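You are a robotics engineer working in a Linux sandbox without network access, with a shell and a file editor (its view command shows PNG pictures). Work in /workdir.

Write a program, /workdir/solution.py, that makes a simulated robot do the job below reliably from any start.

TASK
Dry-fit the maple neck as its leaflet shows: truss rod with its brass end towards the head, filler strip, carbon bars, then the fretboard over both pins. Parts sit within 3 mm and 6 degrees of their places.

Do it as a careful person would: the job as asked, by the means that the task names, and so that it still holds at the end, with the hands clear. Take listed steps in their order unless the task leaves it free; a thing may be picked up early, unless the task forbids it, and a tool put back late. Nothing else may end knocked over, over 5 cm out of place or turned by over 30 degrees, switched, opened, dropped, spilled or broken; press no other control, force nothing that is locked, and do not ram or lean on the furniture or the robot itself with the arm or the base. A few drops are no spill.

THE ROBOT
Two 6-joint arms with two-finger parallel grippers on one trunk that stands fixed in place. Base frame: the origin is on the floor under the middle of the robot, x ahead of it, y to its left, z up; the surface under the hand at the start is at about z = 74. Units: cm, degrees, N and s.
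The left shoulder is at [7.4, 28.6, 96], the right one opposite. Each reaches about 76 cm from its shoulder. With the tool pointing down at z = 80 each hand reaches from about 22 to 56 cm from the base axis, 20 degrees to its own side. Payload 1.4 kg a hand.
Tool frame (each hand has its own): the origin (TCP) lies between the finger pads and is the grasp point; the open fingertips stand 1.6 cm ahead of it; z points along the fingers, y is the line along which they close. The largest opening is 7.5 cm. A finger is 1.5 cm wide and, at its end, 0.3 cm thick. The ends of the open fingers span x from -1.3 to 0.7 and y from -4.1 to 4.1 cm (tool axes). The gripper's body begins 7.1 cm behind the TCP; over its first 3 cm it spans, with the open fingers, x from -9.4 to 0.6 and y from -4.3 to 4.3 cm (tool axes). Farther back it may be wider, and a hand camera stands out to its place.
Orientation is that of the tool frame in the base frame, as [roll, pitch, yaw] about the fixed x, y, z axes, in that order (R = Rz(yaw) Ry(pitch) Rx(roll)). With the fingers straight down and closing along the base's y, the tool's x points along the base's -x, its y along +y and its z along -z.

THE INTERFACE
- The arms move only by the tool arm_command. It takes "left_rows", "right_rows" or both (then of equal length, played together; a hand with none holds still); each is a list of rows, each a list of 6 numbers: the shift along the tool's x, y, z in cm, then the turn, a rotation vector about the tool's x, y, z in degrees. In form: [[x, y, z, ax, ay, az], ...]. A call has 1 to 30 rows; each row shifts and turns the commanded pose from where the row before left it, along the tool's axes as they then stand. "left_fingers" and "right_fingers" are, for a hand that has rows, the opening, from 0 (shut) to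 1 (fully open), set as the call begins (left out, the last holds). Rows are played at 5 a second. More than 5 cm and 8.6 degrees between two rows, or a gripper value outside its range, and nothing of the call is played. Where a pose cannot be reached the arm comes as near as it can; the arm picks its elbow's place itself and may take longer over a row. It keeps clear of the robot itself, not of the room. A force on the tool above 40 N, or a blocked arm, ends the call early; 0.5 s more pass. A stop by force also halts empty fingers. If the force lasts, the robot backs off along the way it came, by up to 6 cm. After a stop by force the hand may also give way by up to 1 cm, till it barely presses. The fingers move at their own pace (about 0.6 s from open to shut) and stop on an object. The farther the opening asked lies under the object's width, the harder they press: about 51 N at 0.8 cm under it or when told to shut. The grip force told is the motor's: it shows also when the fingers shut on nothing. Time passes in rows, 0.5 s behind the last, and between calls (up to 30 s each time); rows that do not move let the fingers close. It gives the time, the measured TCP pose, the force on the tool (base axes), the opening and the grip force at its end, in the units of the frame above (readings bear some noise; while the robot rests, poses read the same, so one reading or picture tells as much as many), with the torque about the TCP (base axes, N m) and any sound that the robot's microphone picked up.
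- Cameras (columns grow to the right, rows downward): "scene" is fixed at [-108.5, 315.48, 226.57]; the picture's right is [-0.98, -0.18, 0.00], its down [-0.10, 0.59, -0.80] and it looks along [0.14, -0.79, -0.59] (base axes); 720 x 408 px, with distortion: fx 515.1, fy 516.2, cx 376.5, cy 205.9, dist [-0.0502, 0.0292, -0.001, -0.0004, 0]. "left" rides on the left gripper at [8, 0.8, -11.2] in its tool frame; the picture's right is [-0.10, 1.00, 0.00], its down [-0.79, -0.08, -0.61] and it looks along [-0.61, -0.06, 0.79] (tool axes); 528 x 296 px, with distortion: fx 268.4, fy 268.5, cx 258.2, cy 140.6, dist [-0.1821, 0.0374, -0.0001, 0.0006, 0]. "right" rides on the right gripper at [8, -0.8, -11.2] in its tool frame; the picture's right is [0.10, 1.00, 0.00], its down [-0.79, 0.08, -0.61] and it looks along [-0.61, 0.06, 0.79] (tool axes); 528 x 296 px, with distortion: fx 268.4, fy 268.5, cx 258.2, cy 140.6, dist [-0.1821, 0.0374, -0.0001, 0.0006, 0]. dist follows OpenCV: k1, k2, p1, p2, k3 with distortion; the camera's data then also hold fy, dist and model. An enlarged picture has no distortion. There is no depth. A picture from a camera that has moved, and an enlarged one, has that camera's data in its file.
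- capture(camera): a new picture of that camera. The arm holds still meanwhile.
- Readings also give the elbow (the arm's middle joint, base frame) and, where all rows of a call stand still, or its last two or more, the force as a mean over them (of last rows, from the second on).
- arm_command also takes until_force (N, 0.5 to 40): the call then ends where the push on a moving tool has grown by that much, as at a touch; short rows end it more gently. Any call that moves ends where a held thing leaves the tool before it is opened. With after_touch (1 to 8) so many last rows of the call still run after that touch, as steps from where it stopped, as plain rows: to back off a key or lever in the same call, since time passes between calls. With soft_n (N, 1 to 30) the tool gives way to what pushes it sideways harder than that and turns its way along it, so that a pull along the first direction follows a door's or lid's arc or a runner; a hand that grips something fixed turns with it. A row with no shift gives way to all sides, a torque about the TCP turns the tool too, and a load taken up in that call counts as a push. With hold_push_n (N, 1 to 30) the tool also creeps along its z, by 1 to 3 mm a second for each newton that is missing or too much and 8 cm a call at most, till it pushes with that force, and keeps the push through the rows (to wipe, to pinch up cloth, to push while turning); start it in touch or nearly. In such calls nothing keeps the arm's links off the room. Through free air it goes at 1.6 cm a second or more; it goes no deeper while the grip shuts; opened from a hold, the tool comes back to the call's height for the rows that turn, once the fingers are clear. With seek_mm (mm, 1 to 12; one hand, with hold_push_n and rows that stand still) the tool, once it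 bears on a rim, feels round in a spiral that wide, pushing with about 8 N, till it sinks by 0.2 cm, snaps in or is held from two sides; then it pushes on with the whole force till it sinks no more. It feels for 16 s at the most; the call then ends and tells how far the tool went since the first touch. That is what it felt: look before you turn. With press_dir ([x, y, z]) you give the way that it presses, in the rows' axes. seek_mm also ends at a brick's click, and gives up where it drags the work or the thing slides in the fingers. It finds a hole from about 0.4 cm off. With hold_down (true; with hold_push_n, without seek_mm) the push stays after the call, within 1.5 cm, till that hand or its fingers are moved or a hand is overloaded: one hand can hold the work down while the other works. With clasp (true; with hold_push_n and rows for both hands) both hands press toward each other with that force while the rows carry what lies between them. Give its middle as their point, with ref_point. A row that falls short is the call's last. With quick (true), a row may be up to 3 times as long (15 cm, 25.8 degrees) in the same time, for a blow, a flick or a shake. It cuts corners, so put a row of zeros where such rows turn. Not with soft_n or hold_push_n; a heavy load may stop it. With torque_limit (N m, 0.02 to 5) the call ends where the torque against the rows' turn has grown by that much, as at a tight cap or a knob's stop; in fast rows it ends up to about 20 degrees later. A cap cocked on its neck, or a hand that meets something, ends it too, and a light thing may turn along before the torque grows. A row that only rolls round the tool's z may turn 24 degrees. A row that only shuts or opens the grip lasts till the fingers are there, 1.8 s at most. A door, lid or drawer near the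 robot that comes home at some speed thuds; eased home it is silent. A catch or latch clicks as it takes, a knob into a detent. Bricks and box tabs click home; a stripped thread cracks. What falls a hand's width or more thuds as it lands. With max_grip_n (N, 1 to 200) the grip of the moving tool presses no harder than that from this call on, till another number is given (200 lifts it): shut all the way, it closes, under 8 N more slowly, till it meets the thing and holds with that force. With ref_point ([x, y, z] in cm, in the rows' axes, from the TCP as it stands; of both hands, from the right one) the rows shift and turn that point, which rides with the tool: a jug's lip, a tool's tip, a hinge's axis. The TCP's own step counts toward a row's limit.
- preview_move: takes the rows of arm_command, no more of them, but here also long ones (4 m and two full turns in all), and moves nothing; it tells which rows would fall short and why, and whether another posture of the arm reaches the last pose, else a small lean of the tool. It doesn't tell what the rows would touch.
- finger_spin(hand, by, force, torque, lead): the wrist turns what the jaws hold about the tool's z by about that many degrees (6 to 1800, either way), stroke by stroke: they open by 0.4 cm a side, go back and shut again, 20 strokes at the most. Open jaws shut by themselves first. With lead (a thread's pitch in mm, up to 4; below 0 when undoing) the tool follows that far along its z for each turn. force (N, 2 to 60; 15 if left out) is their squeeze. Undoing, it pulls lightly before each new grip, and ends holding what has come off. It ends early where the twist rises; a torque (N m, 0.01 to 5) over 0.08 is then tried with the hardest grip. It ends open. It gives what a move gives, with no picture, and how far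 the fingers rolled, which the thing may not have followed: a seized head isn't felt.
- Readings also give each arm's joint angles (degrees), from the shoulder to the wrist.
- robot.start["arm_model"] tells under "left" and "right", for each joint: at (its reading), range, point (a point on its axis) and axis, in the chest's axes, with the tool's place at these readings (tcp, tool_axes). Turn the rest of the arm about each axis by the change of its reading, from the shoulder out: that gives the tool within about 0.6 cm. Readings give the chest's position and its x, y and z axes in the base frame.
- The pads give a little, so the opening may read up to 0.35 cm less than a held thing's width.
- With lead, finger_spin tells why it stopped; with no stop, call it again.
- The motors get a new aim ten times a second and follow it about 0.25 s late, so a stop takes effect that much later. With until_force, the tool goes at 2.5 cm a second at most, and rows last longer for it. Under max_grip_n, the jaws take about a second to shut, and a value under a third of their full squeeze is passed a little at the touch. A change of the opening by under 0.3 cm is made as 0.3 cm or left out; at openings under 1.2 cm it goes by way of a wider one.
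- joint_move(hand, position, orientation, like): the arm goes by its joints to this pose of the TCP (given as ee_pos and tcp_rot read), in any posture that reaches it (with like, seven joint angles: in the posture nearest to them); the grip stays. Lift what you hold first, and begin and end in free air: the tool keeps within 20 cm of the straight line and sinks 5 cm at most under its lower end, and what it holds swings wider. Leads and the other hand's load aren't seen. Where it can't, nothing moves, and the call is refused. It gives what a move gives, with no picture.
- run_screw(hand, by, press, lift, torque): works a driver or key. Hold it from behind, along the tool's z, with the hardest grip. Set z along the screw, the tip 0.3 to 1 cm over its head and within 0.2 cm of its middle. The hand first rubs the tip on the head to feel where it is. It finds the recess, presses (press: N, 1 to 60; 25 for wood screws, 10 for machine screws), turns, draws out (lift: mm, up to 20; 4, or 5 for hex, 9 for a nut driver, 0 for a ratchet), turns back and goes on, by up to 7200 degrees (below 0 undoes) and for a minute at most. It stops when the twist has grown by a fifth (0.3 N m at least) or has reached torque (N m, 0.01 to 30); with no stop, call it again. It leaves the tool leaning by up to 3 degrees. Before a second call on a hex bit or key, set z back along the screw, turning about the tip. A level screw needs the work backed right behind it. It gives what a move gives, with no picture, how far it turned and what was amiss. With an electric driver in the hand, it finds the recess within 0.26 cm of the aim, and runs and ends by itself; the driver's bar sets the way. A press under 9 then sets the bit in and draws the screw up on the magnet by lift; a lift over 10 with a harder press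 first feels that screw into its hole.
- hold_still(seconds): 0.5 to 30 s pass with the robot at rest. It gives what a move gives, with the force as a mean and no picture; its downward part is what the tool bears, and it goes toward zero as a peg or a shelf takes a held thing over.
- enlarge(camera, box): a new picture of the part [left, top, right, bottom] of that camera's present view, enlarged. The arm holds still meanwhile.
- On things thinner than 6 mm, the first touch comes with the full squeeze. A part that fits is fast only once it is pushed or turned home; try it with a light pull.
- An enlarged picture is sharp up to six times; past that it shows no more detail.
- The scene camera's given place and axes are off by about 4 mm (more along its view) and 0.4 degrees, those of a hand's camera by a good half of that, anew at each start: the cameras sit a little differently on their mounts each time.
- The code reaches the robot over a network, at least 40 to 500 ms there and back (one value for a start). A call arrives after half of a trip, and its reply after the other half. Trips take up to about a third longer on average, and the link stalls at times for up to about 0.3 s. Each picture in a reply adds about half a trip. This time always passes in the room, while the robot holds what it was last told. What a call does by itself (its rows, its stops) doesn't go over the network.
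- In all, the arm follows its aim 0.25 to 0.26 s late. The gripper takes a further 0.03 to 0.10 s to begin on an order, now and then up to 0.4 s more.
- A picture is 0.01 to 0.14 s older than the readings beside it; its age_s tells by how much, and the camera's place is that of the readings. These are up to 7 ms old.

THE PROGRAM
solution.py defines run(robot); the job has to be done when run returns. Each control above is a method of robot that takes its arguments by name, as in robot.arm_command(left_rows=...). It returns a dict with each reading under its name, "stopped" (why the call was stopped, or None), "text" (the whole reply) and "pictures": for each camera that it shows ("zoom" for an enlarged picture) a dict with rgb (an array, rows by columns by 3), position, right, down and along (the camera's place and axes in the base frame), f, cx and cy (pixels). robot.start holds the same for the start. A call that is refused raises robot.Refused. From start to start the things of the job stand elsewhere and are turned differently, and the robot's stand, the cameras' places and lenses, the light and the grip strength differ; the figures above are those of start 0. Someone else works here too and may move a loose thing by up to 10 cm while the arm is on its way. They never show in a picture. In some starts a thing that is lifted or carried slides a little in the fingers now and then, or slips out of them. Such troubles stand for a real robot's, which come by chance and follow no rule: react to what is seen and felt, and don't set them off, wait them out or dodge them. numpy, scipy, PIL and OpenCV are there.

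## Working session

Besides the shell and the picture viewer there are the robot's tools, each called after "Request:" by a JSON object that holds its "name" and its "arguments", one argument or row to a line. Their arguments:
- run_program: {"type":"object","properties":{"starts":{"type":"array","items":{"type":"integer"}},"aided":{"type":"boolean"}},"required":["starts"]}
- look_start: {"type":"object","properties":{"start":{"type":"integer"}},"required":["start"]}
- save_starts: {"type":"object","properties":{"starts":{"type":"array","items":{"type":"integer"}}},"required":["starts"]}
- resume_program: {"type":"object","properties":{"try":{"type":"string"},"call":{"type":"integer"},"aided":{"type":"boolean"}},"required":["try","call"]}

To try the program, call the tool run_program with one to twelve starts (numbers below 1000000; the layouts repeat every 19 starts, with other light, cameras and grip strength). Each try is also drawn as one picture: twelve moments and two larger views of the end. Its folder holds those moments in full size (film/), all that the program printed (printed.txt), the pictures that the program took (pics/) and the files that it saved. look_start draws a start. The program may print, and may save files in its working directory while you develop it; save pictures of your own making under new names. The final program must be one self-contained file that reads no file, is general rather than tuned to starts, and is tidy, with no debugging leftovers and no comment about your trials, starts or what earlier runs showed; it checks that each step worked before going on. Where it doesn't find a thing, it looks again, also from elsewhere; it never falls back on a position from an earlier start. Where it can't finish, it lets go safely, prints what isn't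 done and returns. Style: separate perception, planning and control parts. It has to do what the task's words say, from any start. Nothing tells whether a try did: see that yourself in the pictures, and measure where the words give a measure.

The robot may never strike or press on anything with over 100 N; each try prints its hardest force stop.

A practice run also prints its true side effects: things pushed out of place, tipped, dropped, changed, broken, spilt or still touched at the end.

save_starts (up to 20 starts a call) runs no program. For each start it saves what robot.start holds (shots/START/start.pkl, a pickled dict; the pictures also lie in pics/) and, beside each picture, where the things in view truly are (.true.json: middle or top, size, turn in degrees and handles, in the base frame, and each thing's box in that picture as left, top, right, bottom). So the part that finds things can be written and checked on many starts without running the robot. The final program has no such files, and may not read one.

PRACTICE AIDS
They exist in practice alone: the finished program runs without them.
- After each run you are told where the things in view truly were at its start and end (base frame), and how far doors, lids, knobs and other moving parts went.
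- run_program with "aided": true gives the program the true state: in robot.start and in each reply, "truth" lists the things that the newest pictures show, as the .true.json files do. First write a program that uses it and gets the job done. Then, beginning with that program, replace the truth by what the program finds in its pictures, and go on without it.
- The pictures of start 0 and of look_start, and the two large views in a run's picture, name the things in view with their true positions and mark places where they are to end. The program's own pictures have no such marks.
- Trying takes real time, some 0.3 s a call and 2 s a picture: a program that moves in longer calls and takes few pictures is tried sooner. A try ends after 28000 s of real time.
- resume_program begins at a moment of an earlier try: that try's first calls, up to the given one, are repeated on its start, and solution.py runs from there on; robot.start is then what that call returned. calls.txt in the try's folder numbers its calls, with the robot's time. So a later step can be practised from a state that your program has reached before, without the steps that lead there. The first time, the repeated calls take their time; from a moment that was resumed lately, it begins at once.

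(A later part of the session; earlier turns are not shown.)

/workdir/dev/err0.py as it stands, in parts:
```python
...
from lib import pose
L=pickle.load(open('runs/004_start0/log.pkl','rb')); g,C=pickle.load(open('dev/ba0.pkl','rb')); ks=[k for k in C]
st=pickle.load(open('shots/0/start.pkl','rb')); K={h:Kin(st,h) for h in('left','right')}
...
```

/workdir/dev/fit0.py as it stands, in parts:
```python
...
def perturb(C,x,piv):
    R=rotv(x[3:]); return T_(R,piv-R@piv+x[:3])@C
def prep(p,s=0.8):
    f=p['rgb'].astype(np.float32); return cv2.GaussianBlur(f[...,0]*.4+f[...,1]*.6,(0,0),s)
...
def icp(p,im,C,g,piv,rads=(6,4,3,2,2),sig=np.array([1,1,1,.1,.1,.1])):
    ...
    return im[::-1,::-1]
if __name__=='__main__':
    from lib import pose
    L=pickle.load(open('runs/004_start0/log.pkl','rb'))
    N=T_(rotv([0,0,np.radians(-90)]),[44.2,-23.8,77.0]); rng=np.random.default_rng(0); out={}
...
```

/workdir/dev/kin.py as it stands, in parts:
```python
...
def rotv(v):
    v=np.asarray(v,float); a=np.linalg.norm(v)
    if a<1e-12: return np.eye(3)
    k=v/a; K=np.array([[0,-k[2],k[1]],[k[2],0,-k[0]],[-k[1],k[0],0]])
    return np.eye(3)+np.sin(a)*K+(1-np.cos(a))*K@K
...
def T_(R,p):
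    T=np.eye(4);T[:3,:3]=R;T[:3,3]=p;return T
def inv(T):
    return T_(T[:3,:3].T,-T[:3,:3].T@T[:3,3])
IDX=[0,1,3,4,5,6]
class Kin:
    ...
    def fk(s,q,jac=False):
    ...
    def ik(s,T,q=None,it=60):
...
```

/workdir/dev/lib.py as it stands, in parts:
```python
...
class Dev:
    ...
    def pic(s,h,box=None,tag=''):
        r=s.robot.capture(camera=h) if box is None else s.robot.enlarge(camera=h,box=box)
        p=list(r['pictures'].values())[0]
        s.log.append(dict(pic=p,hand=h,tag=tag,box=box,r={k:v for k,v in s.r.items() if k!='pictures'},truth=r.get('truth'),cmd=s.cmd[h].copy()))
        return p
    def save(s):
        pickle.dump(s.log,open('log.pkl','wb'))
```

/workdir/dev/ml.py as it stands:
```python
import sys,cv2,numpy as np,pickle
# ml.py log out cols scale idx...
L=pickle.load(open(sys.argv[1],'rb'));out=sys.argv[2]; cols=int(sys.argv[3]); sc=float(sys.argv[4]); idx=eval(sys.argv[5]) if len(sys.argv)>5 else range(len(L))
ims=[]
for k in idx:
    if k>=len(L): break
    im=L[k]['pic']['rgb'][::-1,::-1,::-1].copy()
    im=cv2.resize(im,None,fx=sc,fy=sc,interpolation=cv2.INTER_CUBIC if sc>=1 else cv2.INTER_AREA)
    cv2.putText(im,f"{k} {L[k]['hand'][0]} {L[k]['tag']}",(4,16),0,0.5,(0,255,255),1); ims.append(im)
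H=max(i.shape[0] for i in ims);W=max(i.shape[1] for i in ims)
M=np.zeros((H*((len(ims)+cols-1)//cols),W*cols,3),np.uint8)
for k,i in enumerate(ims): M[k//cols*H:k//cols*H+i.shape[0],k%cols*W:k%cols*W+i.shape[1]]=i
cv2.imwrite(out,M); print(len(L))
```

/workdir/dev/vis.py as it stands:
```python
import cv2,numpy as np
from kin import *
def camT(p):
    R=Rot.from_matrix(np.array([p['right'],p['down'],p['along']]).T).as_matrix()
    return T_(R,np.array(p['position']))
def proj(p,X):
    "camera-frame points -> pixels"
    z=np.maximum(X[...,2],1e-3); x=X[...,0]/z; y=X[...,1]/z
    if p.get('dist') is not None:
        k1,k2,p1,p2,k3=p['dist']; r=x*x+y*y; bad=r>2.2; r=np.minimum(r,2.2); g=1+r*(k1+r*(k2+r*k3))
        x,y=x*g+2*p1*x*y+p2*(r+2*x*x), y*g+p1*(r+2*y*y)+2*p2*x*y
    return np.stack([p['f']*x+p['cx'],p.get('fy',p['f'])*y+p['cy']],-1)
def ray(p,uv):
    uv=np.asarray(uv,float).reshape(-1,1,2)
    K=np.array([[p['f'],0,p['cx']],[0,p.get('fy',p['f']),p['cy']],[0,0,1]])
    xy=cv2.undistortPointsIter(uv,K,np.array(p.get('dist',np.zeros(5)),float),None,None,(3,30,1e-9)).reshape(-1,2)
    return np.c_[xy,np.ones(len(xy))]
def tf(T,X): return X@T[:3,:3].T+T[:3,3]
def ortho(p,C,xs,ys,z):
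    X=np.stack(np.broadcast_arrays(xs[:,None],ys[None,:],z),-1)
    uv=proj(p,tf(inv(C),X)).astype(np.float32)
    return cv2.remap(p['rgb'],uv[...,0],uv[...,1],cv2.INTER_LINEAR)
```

```bash
cd /workdir; cat runs/006_start0/printed.txt | cut -c1-150
```

```text
go left [44. 22. 88.] err [-0.47  0.08  0.31] [0.6  0.3  0.45] q [ 14.3  27.5  91.4  59.   80.9 -75.1] F [-0.3, -0.6, -0.6] gap 7.5 0.2 None 3.2 
go right [ 48. -14.  88.] err [-0.01 -0.35  0.31] [-0.4  -0.19 -0.75] q [ 20.5  40.2  71.1  63.1  76.5 -68.1] F [-9.9, -3.5, -2.5] gap 7.5 0.1 None 6.
dith 0.27 [-0.15  0.09  0.06 -0.29 -0.07 -0.25] [ 0.04 -0.11 -0.04  0.02  0.03  0.07] 
dith -0.46 [-0.01  0.22  0.1   0.15 -0.14 -0.02] [ 0.08 -0.18 -0.3   0.35 -0.14  0.2 ] 
dith -0.92 [ 0.04  0.08  0.06 -0.2  -0.08 -0.06] [ 0.03 -0.12 -0.84  0.31 -0.08  0.06] 
dith -0.97 [-0.01  0.13 -0.1  -0.05 -0.03 -0.01] [ 0.08  0.03 -0.3   0.16 -0.03 -0.09] 
dith 0.63 [-0.1   0.03 -0.39  0.16 -0.03 -0.21] [ 0.19 -0.07  0.11  0.07 -0.03  0.02] 
dith2 0.83 [-0.2  -0.07 -0.49  0.16 -0.03 -0.11] [ 0.09 -0.17 -0.69  0.47 -0.13  0.02] 
dith2 0.21 [-0.09  0.25 -0.58  0.17 -0.01  0.01] [ 0.1  -0.15 -0.08 -0.02 -0.01  0.03] 
dith2 0.46 [-0.33  0.1  -0.22 -0.17 -0.26 -0.44] [ 0.06  0.   -0.72  0.33 -0.16  0.09] 
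dith2 0.09 [-0.26 -0.03 -0.15  0.1  -0.09 -0.27] [ 0.03  0.17 -0.05  0.2  -0.19  0.16] 
dith2 0.87 [-0.24  0.29 -0.13 -0.48 -0.27 -0.45] [ 0.04 -0.01 -0.43  0.32 -0.07  0.17] 
appr 0.63 [-0.71 -0.57 -0.19 -0.75 -0.93 -0.81] [-0.22 -0.77 -0.69 -0.64 -0.63 -0.39] 
appr -0.99 [-0.28 -0.55 -0.37 -0.72 -0.51 -0.69] [-0.29 -0.85 -0.37 -0.51 -0.61 -0.46] 
appr 0.71 [-0.39 -0.75 -0.28 -0.83 -0.52 -0.8 ] [-0.2  -0.85 -0.88 -0.42 -0.62 -0.47] 
appr -0.93 [-0.34 -0.51 -0.13 -0.78 -0.57 -0.55] [-0.15 -0.91 -0.73 -0.28 -0.57 -0.22] 
appr 0.46 [-0.43 -0.7  -0.22 -1.07 -0.96 -0.64] [-0.44 -0.7  -0.72 -0.47 -0.76 -0.71] 
appr -0.65 [-0.32 -1.19 -1.21 -0.17 -0.65 -0.63] [-0.14 -0.99 -0.61 -0.56 -0.75 -0.41] 
dith 0.0 [-0.17  0.06 -0.06 -0.11 -0.   -0.28] [ 0.01  0.06 -0.66  0.59 -0.    0.04] 
pulse0.6 0.0 [-0.07  0.06  0.04 -0.01 -0.   -0.18] [ 0.11  0.06 -0.46  0.49  0.2   0.14] 
pulse0.8 0.0 [-0.07  0.06  0.44 -0.11  0.2   0.02] [ 0.11 -0.04 -0.46  0.69  0.2   0.24] 
pulse1.0 0.0 [ 0.03 -0.04  0.44 -0.01  0.4   0.12] [ 0.21 -0.04 -0.46  0.69  0.4   0.44] 
pulse1.2 0.0 [-0.07  0.16  0.04  0.09  0.2   0.02] [ 0.31  0.06 -0.36  0.29  0.3   0.24] 
pulse1.4 0.0 [0.23 0.16 0.04 0.19 0.4  0.32] [ 0.31  0.06 -0.86  0.99  0.5   0.44] 
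pulse1.6 0.0 [0.33 0.56 0.44 0.19 0.4  0.42] [ 0.41  0.16 -0.56  0.89  0.4   0.34] 
pulse1.8 0.0 [0.23 0.66 0.54 0.09 0.3  0.12] [ 0.41  0.46 -0.16  0.49  0.3   0.34] 
pulse2.0 0.0 [ 0.13  0.66  0.84 -0.21  0.3   0.22] [ 0.41  0.36 -1.06  0.89  0.5   0.44] 
pulse-0.4 0.0 [-0.07  0.66  0.34 -0.21  0.4   0.12] [ 0.11  0.26 -0.96  0.79  0.1   0.34] 
pulse-0.6 0.0 [-0.27  0.56  0.04 -0.21  0.1  -0.08] [-0.09  0.26 -0.86  0.19  0.1   0.14] 
pulse-0.8 0.0 [-0.27  0.56  0.04 -0.31  0.1  -0.28] [-0.09  0.26 -0.86  0.09 -0.    0.14] 
pulse-1 0.0 [-0.37  0.26 -0.16 -0.31 -0.   -0.28] [-0.09  0.06 -0.76  0.09 -0.2   0.04] 
pulse-1.2 0.0 [-0.37  0.26 -0.16 -0.41 -0.2  -0.38] [-0.09 -0.04 -0.96  0.09 -0.4  -0.16] 
pulse-1.4 0.0 [-0.27  0.16  0.14 -0.61 -0.2  -0.48] [-0.09 -0.24 -0.96  0.09 -0.5  -0.26] 
pulse-1.6 0.0 [-0.37  0.06 -0.36 -0.51 -0.5  -0.08] [-0.19 -0.34 -1.16  0.19 -0.2  -0.36] 
pulse-1.8 0.0 [-0.37 -0.14 -0.16 -0.61 -0.4  -0.48] [-0.29 -0.34 -1.16 -0.01 -0.5  -0.16] 
pulse-2 0.0 [-0.37 -0.24 -0.46 -0.51 -0.3  -0.48] [-0.19 -0.34 -0.46  0.09 -0.4  -0.26] 
122.42080760002136
2.1515252590179443
3.0786638259887695
```

```bash
cd /workdir; cat > dev/t3.py <<'E'
from fit0 import *
L=pickle.load(open('runs/004_start0/log.pkl','rb')); g,C=pickle.load(open('dev/ba0.pkl','rb'))
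def view(k,z,x0,x1,y0,y1,res):
    xs=np.arange(x0,x1,res);ys=np.arange(y1,y0,-res)
    im=ortho(L[k]['pic'],C[k//2*2],xs,ys,z).transpose(1,0,2)[...,::-1].copy()
    for x in range(int(np.ceil(x0)),int(x1)+1):
        u=int((x-x0)/res); cv2.line(im,(u,0),(u,5),(0,255,255))
        if x%2==0: cv2.putText(im,str(x),(u-8,16),0,.35,(0,255,255))
    for y in range(int(np.ceil(y0)),int(y1)+1):
        v=int((y1-y)/res); cv2.line(im,(0,v),(5,v),(0,255,255))
        if y%2==0:cv2.putText(im,str(y),(7,v+4),0,.35,(0,255,255))
    cv2.putText(im,f'{k} z={z}',(30,im.shape[0]-5),0,.5,(255,255,255))
    return im
if __name__=='__main__':
    A=[view(k,z,-10,22,-7,7,.04) for k,z in((2,-.5),(22,-.5),(4,-2),(22,-2))]
    B=[view(k,z,-52,-20,-7,7,.04) for k,z in((39,-2),(53,-2),(39,-1),(53,-1))]
    cv2.imwrite('v/a.png',np.vstack([np.hstack(A[:2]),np.hstack(A[2:]),np.hstack(B[:2]),np.hstack(B[2:])]))
E
python3 dev/t3.py
```

```text
(no output)
```

View /workdir/v/a.png

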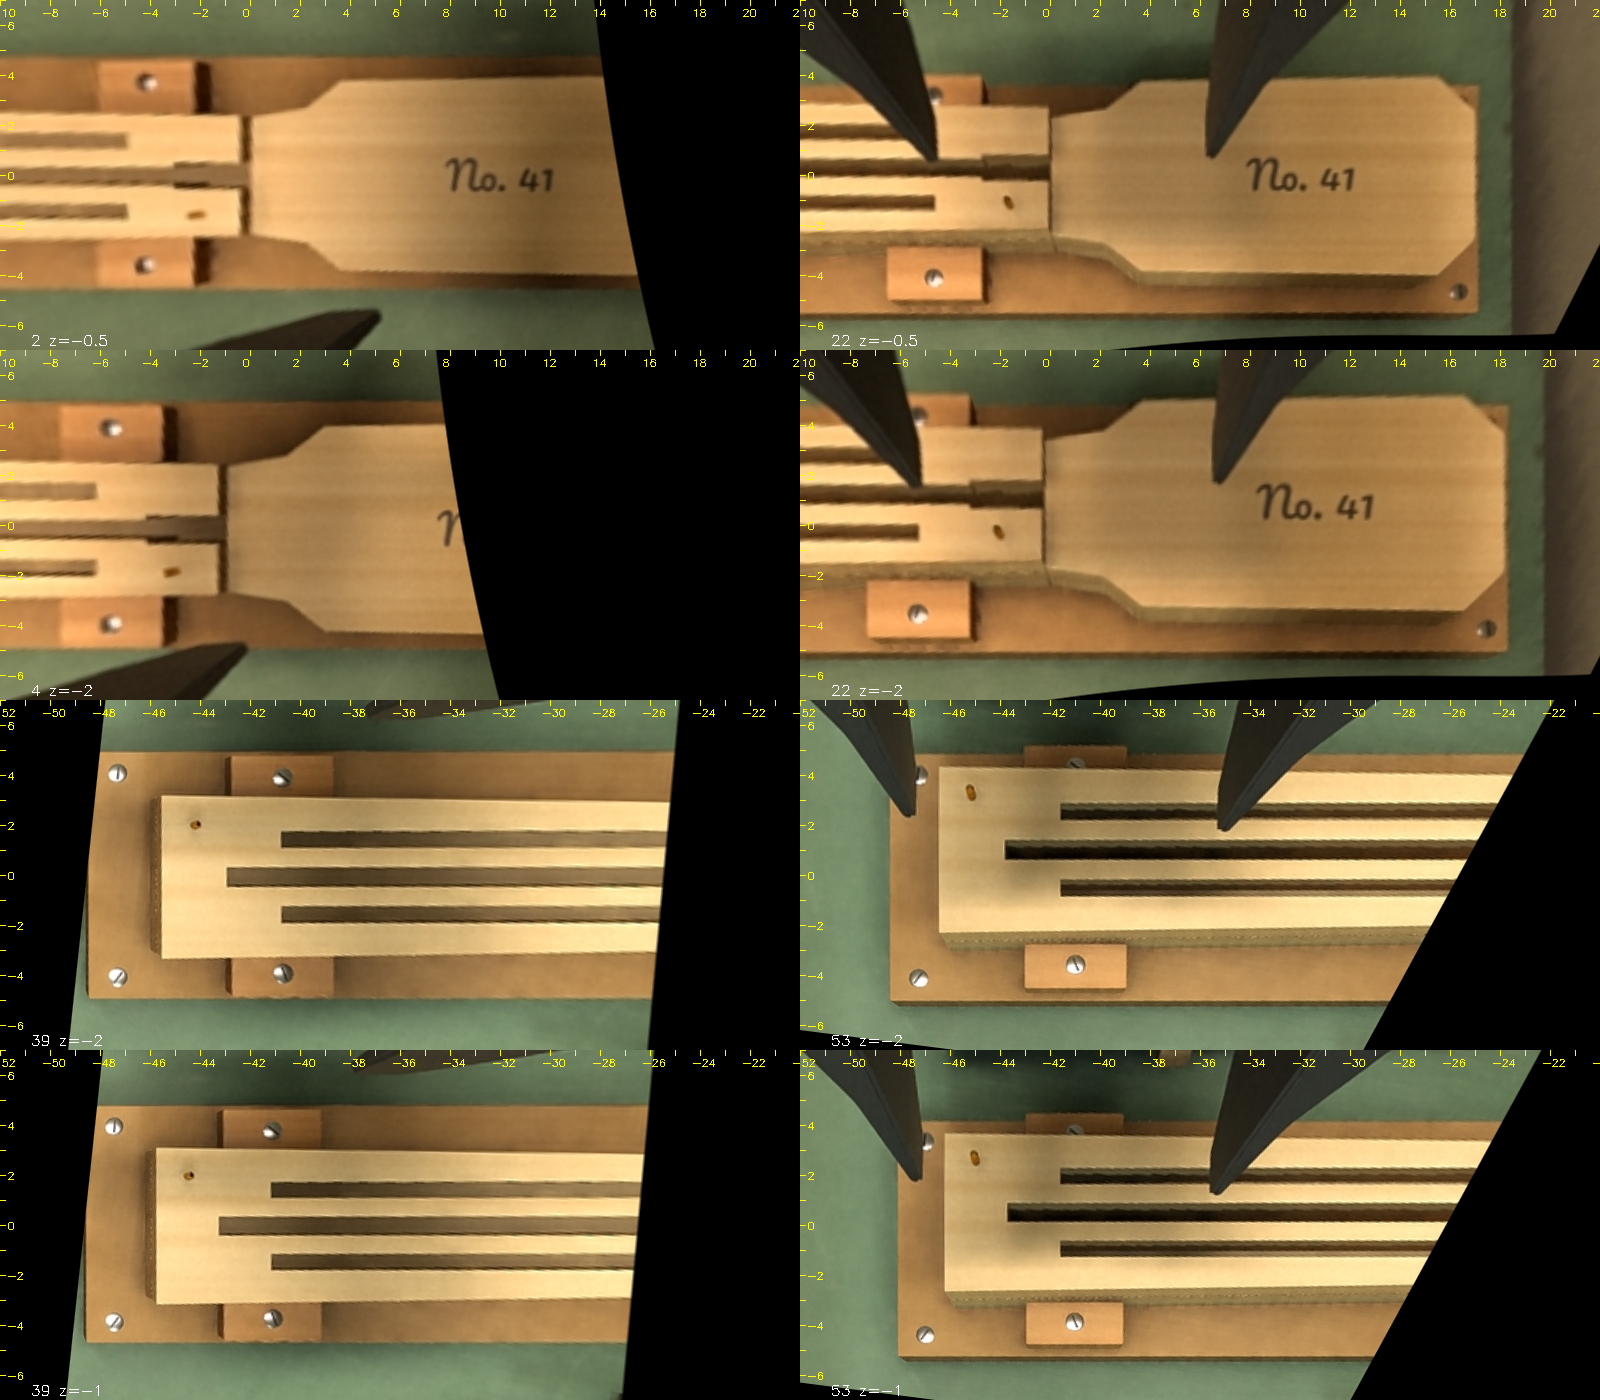

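```bash
cd /workdir; cat > dev/c1_geom.py <<'E'
import cv2
import numpy as np
from scipy.spatial import ConvexHull
from scipy.spatial.transform import Rotation

rad = np.radians
HANDS = ("left", "right")
X_AXIS, Y_AXIS, Z_AXIS = np.eye(3)


# ======================================================================================
# Geometry (cm and radians; poses are 4 x 4 matrices, twists are (shift, turn))
# ======================================================================================

def skew(v):
    return np.array([[0, -v[2], v[1]], [v[2], 0, -v[0]], [-v[1], v[0], 0.0]])


def rotation(vector):
    angle = np.linalg.norm(vector)
    if angle < 1e-12:
        return np.eye(3)
    k = skew(np.asarray(vector) / angle)
    return np.eye(3) + np.sin(angle) * k + (1 - np.cos(angle)) * k @ k


def turn_of(matrix):
    return Rotation.from_matrix(matrix[:3, :3]).as_rotvec()


def frame(shift=(0, 0, 0), turn=(0, 0, 0)):
    pose = np.eye(4)
    pose[:3, :3] = turn if np.ndim(turn) == 2 else rotation(turn)
    pose[:3, 3] = shift
    return pose


def inverse(pose):
    return frame(-pose[:3, :3].T @ pose[:3, 3], pose[:3, :3].T)


def apply(pose, points):
    return np.asarray(points, float) @ pose[:3, :3].T + pose[:3, 3]


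def turned_about(point, turn):
    matrix = rotation(turn)
    return frame(point - matrix @ point, matrix)


def adjoint(pose):
    """Maps a twist in the pose's own axes to a twist about the base's origin."""
    r = pose[:3, :3]
    return np.block([[r, skew(pose[:3, 3]) @ r], [np.zeros((3, 3)), r]])


def unit(v):
    return v / (np.linalg.norm(v, axis=-1, keepdims=True) + 1e-12)


def heading(pose):
    return np.arctan2(pose[1, 0], pose[0, 0])


class Hull:
    """A convex solid."""

    def __init__(self, corners):
        self.corners = np.asarray(corners, float)
        planes = ConvexHull(self.corners).equations
        self.planes = planes[np.unique(planes.round(5), axis=0, return_index=True)[1]]

    def blocks(self, eye, points, margin):
        """Which lines of sight from eye to the points pass within margin of the solid."""
        start = self.planes[:, :3] @ eye + self.planes[:, 3] - margin
        rate = (points - eye) @ self.planes[:, :3].T
        at = -start / np.where(np.abs(rate) < 1e-9, 1e-9, rate)
        enter = np.where(rate < 0, at, 0).max(axis=1)
        leave = np.where(rate >= 0, at, 1).min(axis=1)
        return np.maximum(enter, 0) < np.minimum(leave, 1)

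    def distance(self, points):
        """A lower bound of the points' distance; negative inside."""
        return (points @ self.planes[:, :3].T + self.planes[:, 3]).max(axis=1)


def box(xs, ys, zs):
    return Hull([(x, y, z) for x in xs for y in ys for z in zs])


class Chain:
    """Forward and inverse kinematics of one arm."""

    MOVING = [0, 1, 3, 4, 5, 6]
    MASSES = np.array([0, 1.47, 0.98, 0.46, 0.4, 0.8])

    def __init__(self, start, hand):
        model = start["arm_model"][hand]
        chest = frame(start["chest position"], Rotation.from_matrix(np.transpose(start["chest axes"])).as_matrix())
        self.home = rad(model["at"])[self.MOVING]
        self.low, self.high = rad(model["range"])[self.MOVING].T
        self.points = apply(chest, model["point"])[self.MOVING]
        self.axes = unit(np.array(model["axis"])[self.MOVING]) @ chest[:3, :3].T
        self.tool = chest @ frame(model["tcp"], Rotation.from_matrix(np.transpose(model["tool_axes"])).as_matrix())
        self.low[2] = max(self.low[2], rad(18))  # the elbow stays on one side of its straight position

    def links(self, q):
        """The tool's pose, and a point and the direction of each joint's axis."""
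        pose, points, axes = np.eye(4), [], []
        for point, axis, angle in zip(self.points, self.axes, q - self.home):
            points.append(apply(pose, point))
            axes.append(pose[:3, :3] @ axis)
            pose = pose @ turned_about(point, axis * angle)
        return pose @ self.tool, np.array(points), np.array(axes)

    def forward(self, q):
        return self.links(q)[0]

    def solve(self, pose, q):
        """Joint angles for a tool pose, sought from q; None where it is out of reach."""
        lever = 20.0
        for _ in range(40):
            tool, points, axes = self.links(q)
            error = np.r_[pose[:3, 3] - tool[:3, 3], lever * turn_of(pose @ inverse(tool))]
            if np.linalg.norm(error) < 2e-3:
                return q
            jac = np.c_[np.cross(axes, tool[:3, 3] - points), lever * axes].T
            step = np.linalg.solve(jac.T @ jac + 0.3 * np.eye(6), jac.T @ error)
            new = np.clip(q + step * min(1, 0.5 / np.abs(step).max()), self.low, self.high)
            if np.abs(new - q).max() < 1e-5:
                break
            q = new
        return None

    def weight_torques(self, q):
        tool, p, axes = self.links(q)
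        centres = np.array([p[0], (p[1] + p[2]) / 2, (p[2] + p[3]) / 2, (p[3] + p[4]) / 2, p[5],
                            (2 * p[5] + tool[:3, 3]) / 3])
        levers = [self.MASSES[j:] @ (centres[j:] - p[j]) for j in range(6)]
        return (axes * np.cross(levers, -0.0981 * Z_AXIS)).sum(axis=1)
E
cat > solution.py <<'E'
import sys; sys.path.insert(0,'/workdir/dev')
from lib import *
from fit0 import *
np.set_printoptions(suppress=True,linewidth=170,precision=2)
OFF={'left':[-1.79,1.09,0.94,0.03,1.62,-0.03],'right':[2.23,0.38,0.8,-5.03,-1.05,-2.]}
def run(robot):
    d=Dev(robot); g=np.array([2.355,3.0,.361,.52,1.38,.31,2.4,43.6,4.4,41.6])
    N=T_(rotv([0,0,np.radians(-90+2.27)]),np.array([45.2,-21.43,76.93])); rng=np.random.default_rng(0)
    def go(h,T,**k):
        T=N@T_(rotv([0,0,np.pi/2]),[0,0,0])@T
        q,e=d.K[h].ik(T,np.radians(d.r[h+'_joint angles'])[IDX])
        if e>.05: print('UNREACH',h,T[:3,3]); return False
        d.go(h,d.K[h].fk(q-np.radians(OFF[h])),**k); d.go(h,d.cmd[h],quiet=True); return True
    def P(X,Y,Z): return [Y,-X,Z]
    def loc(h,tag):
        p=d.pic(h,None,tag); q=np.radians(d.r[h+'_joint angles'])[IDX]; k=d.K[h]
        C=inv(N)@k.fk(q+np.radians(OFF[h]))@inv(k.fk(q))@camT(p); im=prep(p); best=(C,20,0)
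        for j in range(12):
            r=icp(p,im,perturb(C,rng.normal(size=6)*[.3,.3,.3,.005,.005,.005],C[:3,3]),g,C[:3,3],(6,4,2),np.array([.3,.3,.3,.01,.01,.01]))
            if r[1]>best[1]: best=r
        d.log[-1]['C']=best[0]; print(tag,best[1:]); return p,best[0]
    def zoom(h,p,C,X,w):
        u=proj(p,tf(inv(C),np.array([X],float)))[0]; hh=w*296/528
        l=np.clip(u[0]-w/2,0,528-w);t=np.clip(u[1]-hh/2,0,296-hh)
        d.pic(h,[int(l),int(t),int(l+w),int(t+hh)],str(X)); d.log[-1]['C']=C
    d.go('left',T_(tool(0),[30,25,98]))
    for yaw,pi,pos,tg in [(90,0,(0,0,4),[(-1.8,-1.55,0),(-1,0,0)]),(0,10,(-2,-1,4),[(-1.8,-1.55,0),(-1,0,0)]),(0,35,(-2,-8,4),[(-1.8,-1.55,0),(-1,0,0)]),
                          (30,10,(1,-8,7),[(8,-17,-1)]),(0,-10,(6,-14,5),[(7,-17,-1),(6,-20,-1)]),(0,15,(-4,10,5),[(-1.5,10,-1.4)]),(90,0,(-3,7,6),[(-1.5,10,-1.4)]),(0,10,(-20,2,14),[(-20,11,-1.4),(-35,11,-1.4),(-8,11,-1.4)])]:
        if go('right',T_(tool(yaw,pi),P(*pos))):
            p,C=loc('right',str(pos)); d.pic('right',[100,0,420,180]); d.log[-1]['C']=C
            for X in tg: zoom('right',p,C,X,110)
    d.go('right',T_(tool(0),[30,-35,98]))
    for yaw,pi,pos,tg in [(-90,0,(-43,0,4),[(-44.8,1.9,0)]),(0,10,(-44,1,4),[(-44.8,1.9,0)]),(0,35,(-44,-6,4),[(-44.8,1.9,0)]),(-90,0,(-43,7,6),[(-45,12,-1.4)]),(0,15,(-43,9,6),[(-45,12,-1.4)]),(0,-10,(-33,-9,6),[(-32,-13,-1),(-30,-19,-1)])]:
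        if go('left',T_(tool(yaw,pi),P(*pos))):
            p,C=loc('left',str(pos)); d.pic('left',[100,0,420,180]); d.log[-1]['C']=C
            for X in tg: zoom('left',p,C,X,110)
    # the left camera looks at the right hand
    go('left',T_(tool(-30,30),P(-33,-14,14)))
    for yaw,pi,op in [(90,0,1),(90,0,0.0),(45,0,1),(0,0,1)]:
        if go('right',T_(tool(yaw,pi),P(-18,0,4)),right_fingers=op):
            p,C=loc('right','own'); d.pic('right',[170,60,350,161]); d.log[-1]['C']=C
            p,C=loc('left','other'); zoom('left',p,C,(-18,0,6),200); zoom('left',p,C,(-18,0,3),100)
    d.save()
E
```

```text
(no output)
```

Request:
{"name": "run_program", "arguments": {
  "starts": [0],
  "aided": true
}}

```text
start 0: the program ran to its end; ended at 80 s after 108 calls; force stops 0; side effects: none; picture: runs/007_start0/film.png
truly, at the start (base frame, cm): truss rod middle [30.7, -10.5, 75.7], turned -96.0 degrees; mahogany filler strip middle [24.7, -9.8, 75.5], turned -96.0 degrees; carbon bar middle [27.7, -10.3, 75.7], turned -96.0 degrees; carbon bar middle [33.6, -11.7, 75.7], turned -96.0 degrees; slotted fretboard middle [56.1, 0.8, 75.5], turned -87.0 degrees; strip rest middle [29.2, -10.0, 74.7], turned -96.0 degrees; tuner bushing middle [26.5, 35.5, 75.6], turned -5.0 degrees; fretboard rest middle [56.1, 0.8, 74.6], turned -87.0 degrees; tuner bushing middle [26.5, 38.7, 75.6], turned -22.0 degrees; tuner bushing middle [26.5, 41.9, 75.6], turned -39.0 degrees; bushing block middle [26.5, 43.5, 74.8], turned -90.0 degrees; slotted bone nut middle [31.8, 43.5, 74.5], turned -86.0 degrees
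truly, at the end (base frame, cm): truss rod middle [30.7, -10.5, 75.7], turned -96.0 degrees; mahogany filler strip middle [24.7, -9.8, 75.5], turned -96.0 degrees; carbon bar middle [27.7, -10.3, 75.7], turned -96.0 degrees; carbon bar middle [33.6, -11.7, 75.7], turned -96.0 degrees; slotted fretboard middle [56.1, 0.8, 75.5], turned -87.0 degrees; fretboard rest middle [56.1, 0.8, 74.6], turned -87.0 degrees; strip rest middle [29.2, -10.0, 74.7], turned -96.0 degrees; neck leaflet middle [72.6, -6.2, 87.3], turned -90.0 degrees; bushing block middle [26.5, 43.5, 74.8], turned -90.0 degrees
 np.float64(0.10964310284479062))
go left [44.97 20.73 82.03] err [-0.38 -0.32 -0.62] [ 0.04  1.36 -0.68] q [12.7 35.4 96.1 38.1 90.3 12.4] F [1.4, -0.5, -0.3] gap 7.5 0.0 None 43.5 
(-44, 1, 4) (np.float64(354.2500972048473), np.float64(0.0920316560167318))
go left [37.98 20.55 81.93] err [-0.14  0.09 -0.39] [-0.07  0.68 -0.35] q [ 18.7   8.1 142.7  -5.7  98.8  15.8] F [6.1, 0.0, -2.0] gap 7.5 0.0 None 46.3 
(-44, -6, 4) (np.float64(433.8742266885881), np.float64(0.09948055399355255))
go left [50.78 19.75 84.03] err [0.07 0.07 0.41] [-0.61 -0.85  0.68] q [ 17.3  46.9  69.1  60.8  88.  -71.5] F [-6.9, 2.5, -1.2] gap 7.5 0.1 None 51.2 
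(-43, 7, 6) (np.float64(340.5796557904831), np.float64(0.14575963473468623))
go left [52.86 19.83 84.24] err [-0.36 -0.22 -0.75] [ 0.14  1.28 -0.89] q [12.  46.1 72.6 45.8 91.2 11.2] F [8.2, -1.8, -1.5] gap 7.5 0.1 None 55.9 
(-43, 9, 6) (np.float64(25.277629466462415), np.float64(0.12929557994970192))
go left [34.78  9.5  83.92] err [ 0.36  0.28 -0.68] [ 0.43 -0.49 -0.29] q [28.6 39.2 88.1 59.3 84.2 28.6] F [6.6, -2.7, -0.9] gap 7.5 0.2 None 59.3 
(-33, -9, 6) (np.float64(433.7277700955283), np.float64(0.10599735861856766))
go left [29.44  9.49 92.  ] err [-0.08 -0.06 -0.2 ] [-0.01  0.81  0.38] q [ 42.   -7.8 128.9  28.1  94.3  11.5] F [1.6, -1.4, 1.1] gap 7.5 0.0 None 63.2 
go right [44.24 -6.16 81.89] err [ 0.05 -0.07  0.55] [ 0.81 -0.38 -0.82] q [ 36.4  56.9  56.3  69.8  90.6 -50.8] F [-9.2, -8.1, -0.1] gap 7.5 0.2 None 67.2 
own (np.float64(356.2074876453414), np.float64(0.09886902204856651))
other (np.float64(653.3850140941862), np.float64(0.08193219999473797))
go right [44.24 -6.16 81.89] err [0.15 0.   0.46] [ 0.42 -0.07 -0.54] q [ 36.4  57.8  54.9  70.8  90.7 -51.1] F [-0.9, -2.0, -0.3] gap 0.0 36.0 None 70.5 
own (np.float64(120.07278231781639), np.float64(0.08858778836352552))
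other (np.float64(674.2725366418731), np.float64(0.08636778129542527))
go right [44.19 -6.01 81.97] err [0.01 0.23 0.49] [ 0.53 -0.28  0.83] q [ 33.7  64.1  42.7  76.5  90.8 -10.2] F [-5.0, -1.7, 0.7] gap 7.5 0.1 None 74.5 
own (np.float64(238.421679891826), np.float64(0.09446700963984273))
other (np.float64(666.2634837447907), np.float64(0.100421615904987))
go right [44.23 -5.88 81.87] err [-0.39  0.19 -0.5 ] [-0.36  0.98  0.72] q [30.1 63.5 46.5 74.8 90.9 31.4] F [11.1, 7.2, 0.8] gap 7.5 0.0 None 78.4 
own (np.float64(619.8451842738336), np.float64(0.12162865434768927))
other (np.float64(684.7124529402809), np.float64(0.08305631707618534))
```

```bash
cd /workdir; cat runs/007_start0/printed.txt | grep -v '^go' | cut -c1-150; python3 dev/ml.py runs/007_start0/log.pkl v/a.png 3 1 "[k for k in range(len(L)) if L[k]['box'] and L[k]['tag']][:21]"; python3 dev/ml.py runs/007_start0/log.pkl v/b.png 3 1 "range(len(L)-20,len(L))"
```

```text
(0, 0, 4) (np.float64(297.8139343920026), np.float64(0.10182132262252791))
(-2, -1, 4) (np.float64(429.27599120860975), np.float64(0.09345252923398338))
(-2, -8, 4) (np.float64(515.4899489757511), np.float64(0.08953348621106949))
(1, -8, 7) (np.float64(385.58984143762285), np.float64(0.12294010127830193))
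(6, -14, 5) (np.float64(157.5685936662534), np.float64(0.5683309286902649))
(-4, 10, 5) (20, 0)
(-3, 7, 6) (np.float64(319.14238820880826), np.float64(0.13587049366629947))
UNREACH right [46.07 -4.07 91.63]
(-20, 2, 14) (np.float64(321.4367349076373), np.float64(0.1450811173676461))
(-43, 0, 4) (np.float64(329.9433777755909), np.float64(0.10964310284479062))
(-44, 1, 4) (np.float64(354.2500972048473), np.float64(0.0920316560167318))
(-44, -6, 4) (np.float64(433.8742266885881), np.float64(0.09948055399355255))
(-43, 7, 6) (np.float64(340.5796557904831), np.float64(0.14575963473468623))
(-43, 9, 6) (np.float64(25.277629466462415), np.float64(0.12929557994970192))
(-33, -9, 6) (np.float64(433.7277700955283), np.float64(0.10599735861856766))
own (np.float64(356.2074876453414), np.float64(0.09886902204856651))
other (np.float64(653.3850140941862), np.float64(0.08193219999473797))
own (np.float64(120.07278231781639), np.float64(0.08858778836352552))
other (np.float64(674.2725366418731), np.float64(0.08636778129542527))
own (np.float64(238.421679891826), np.float64(0.09446700963984273))
other (np.float64(666.2634837447907), np.float64(0.100421615904987))
own (np.float64(619.8451842738336), np.float64(0.12162865434768927))
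other (np.float64(684.7124529402809), np.float64(0.08305631707618534))
69
69
```

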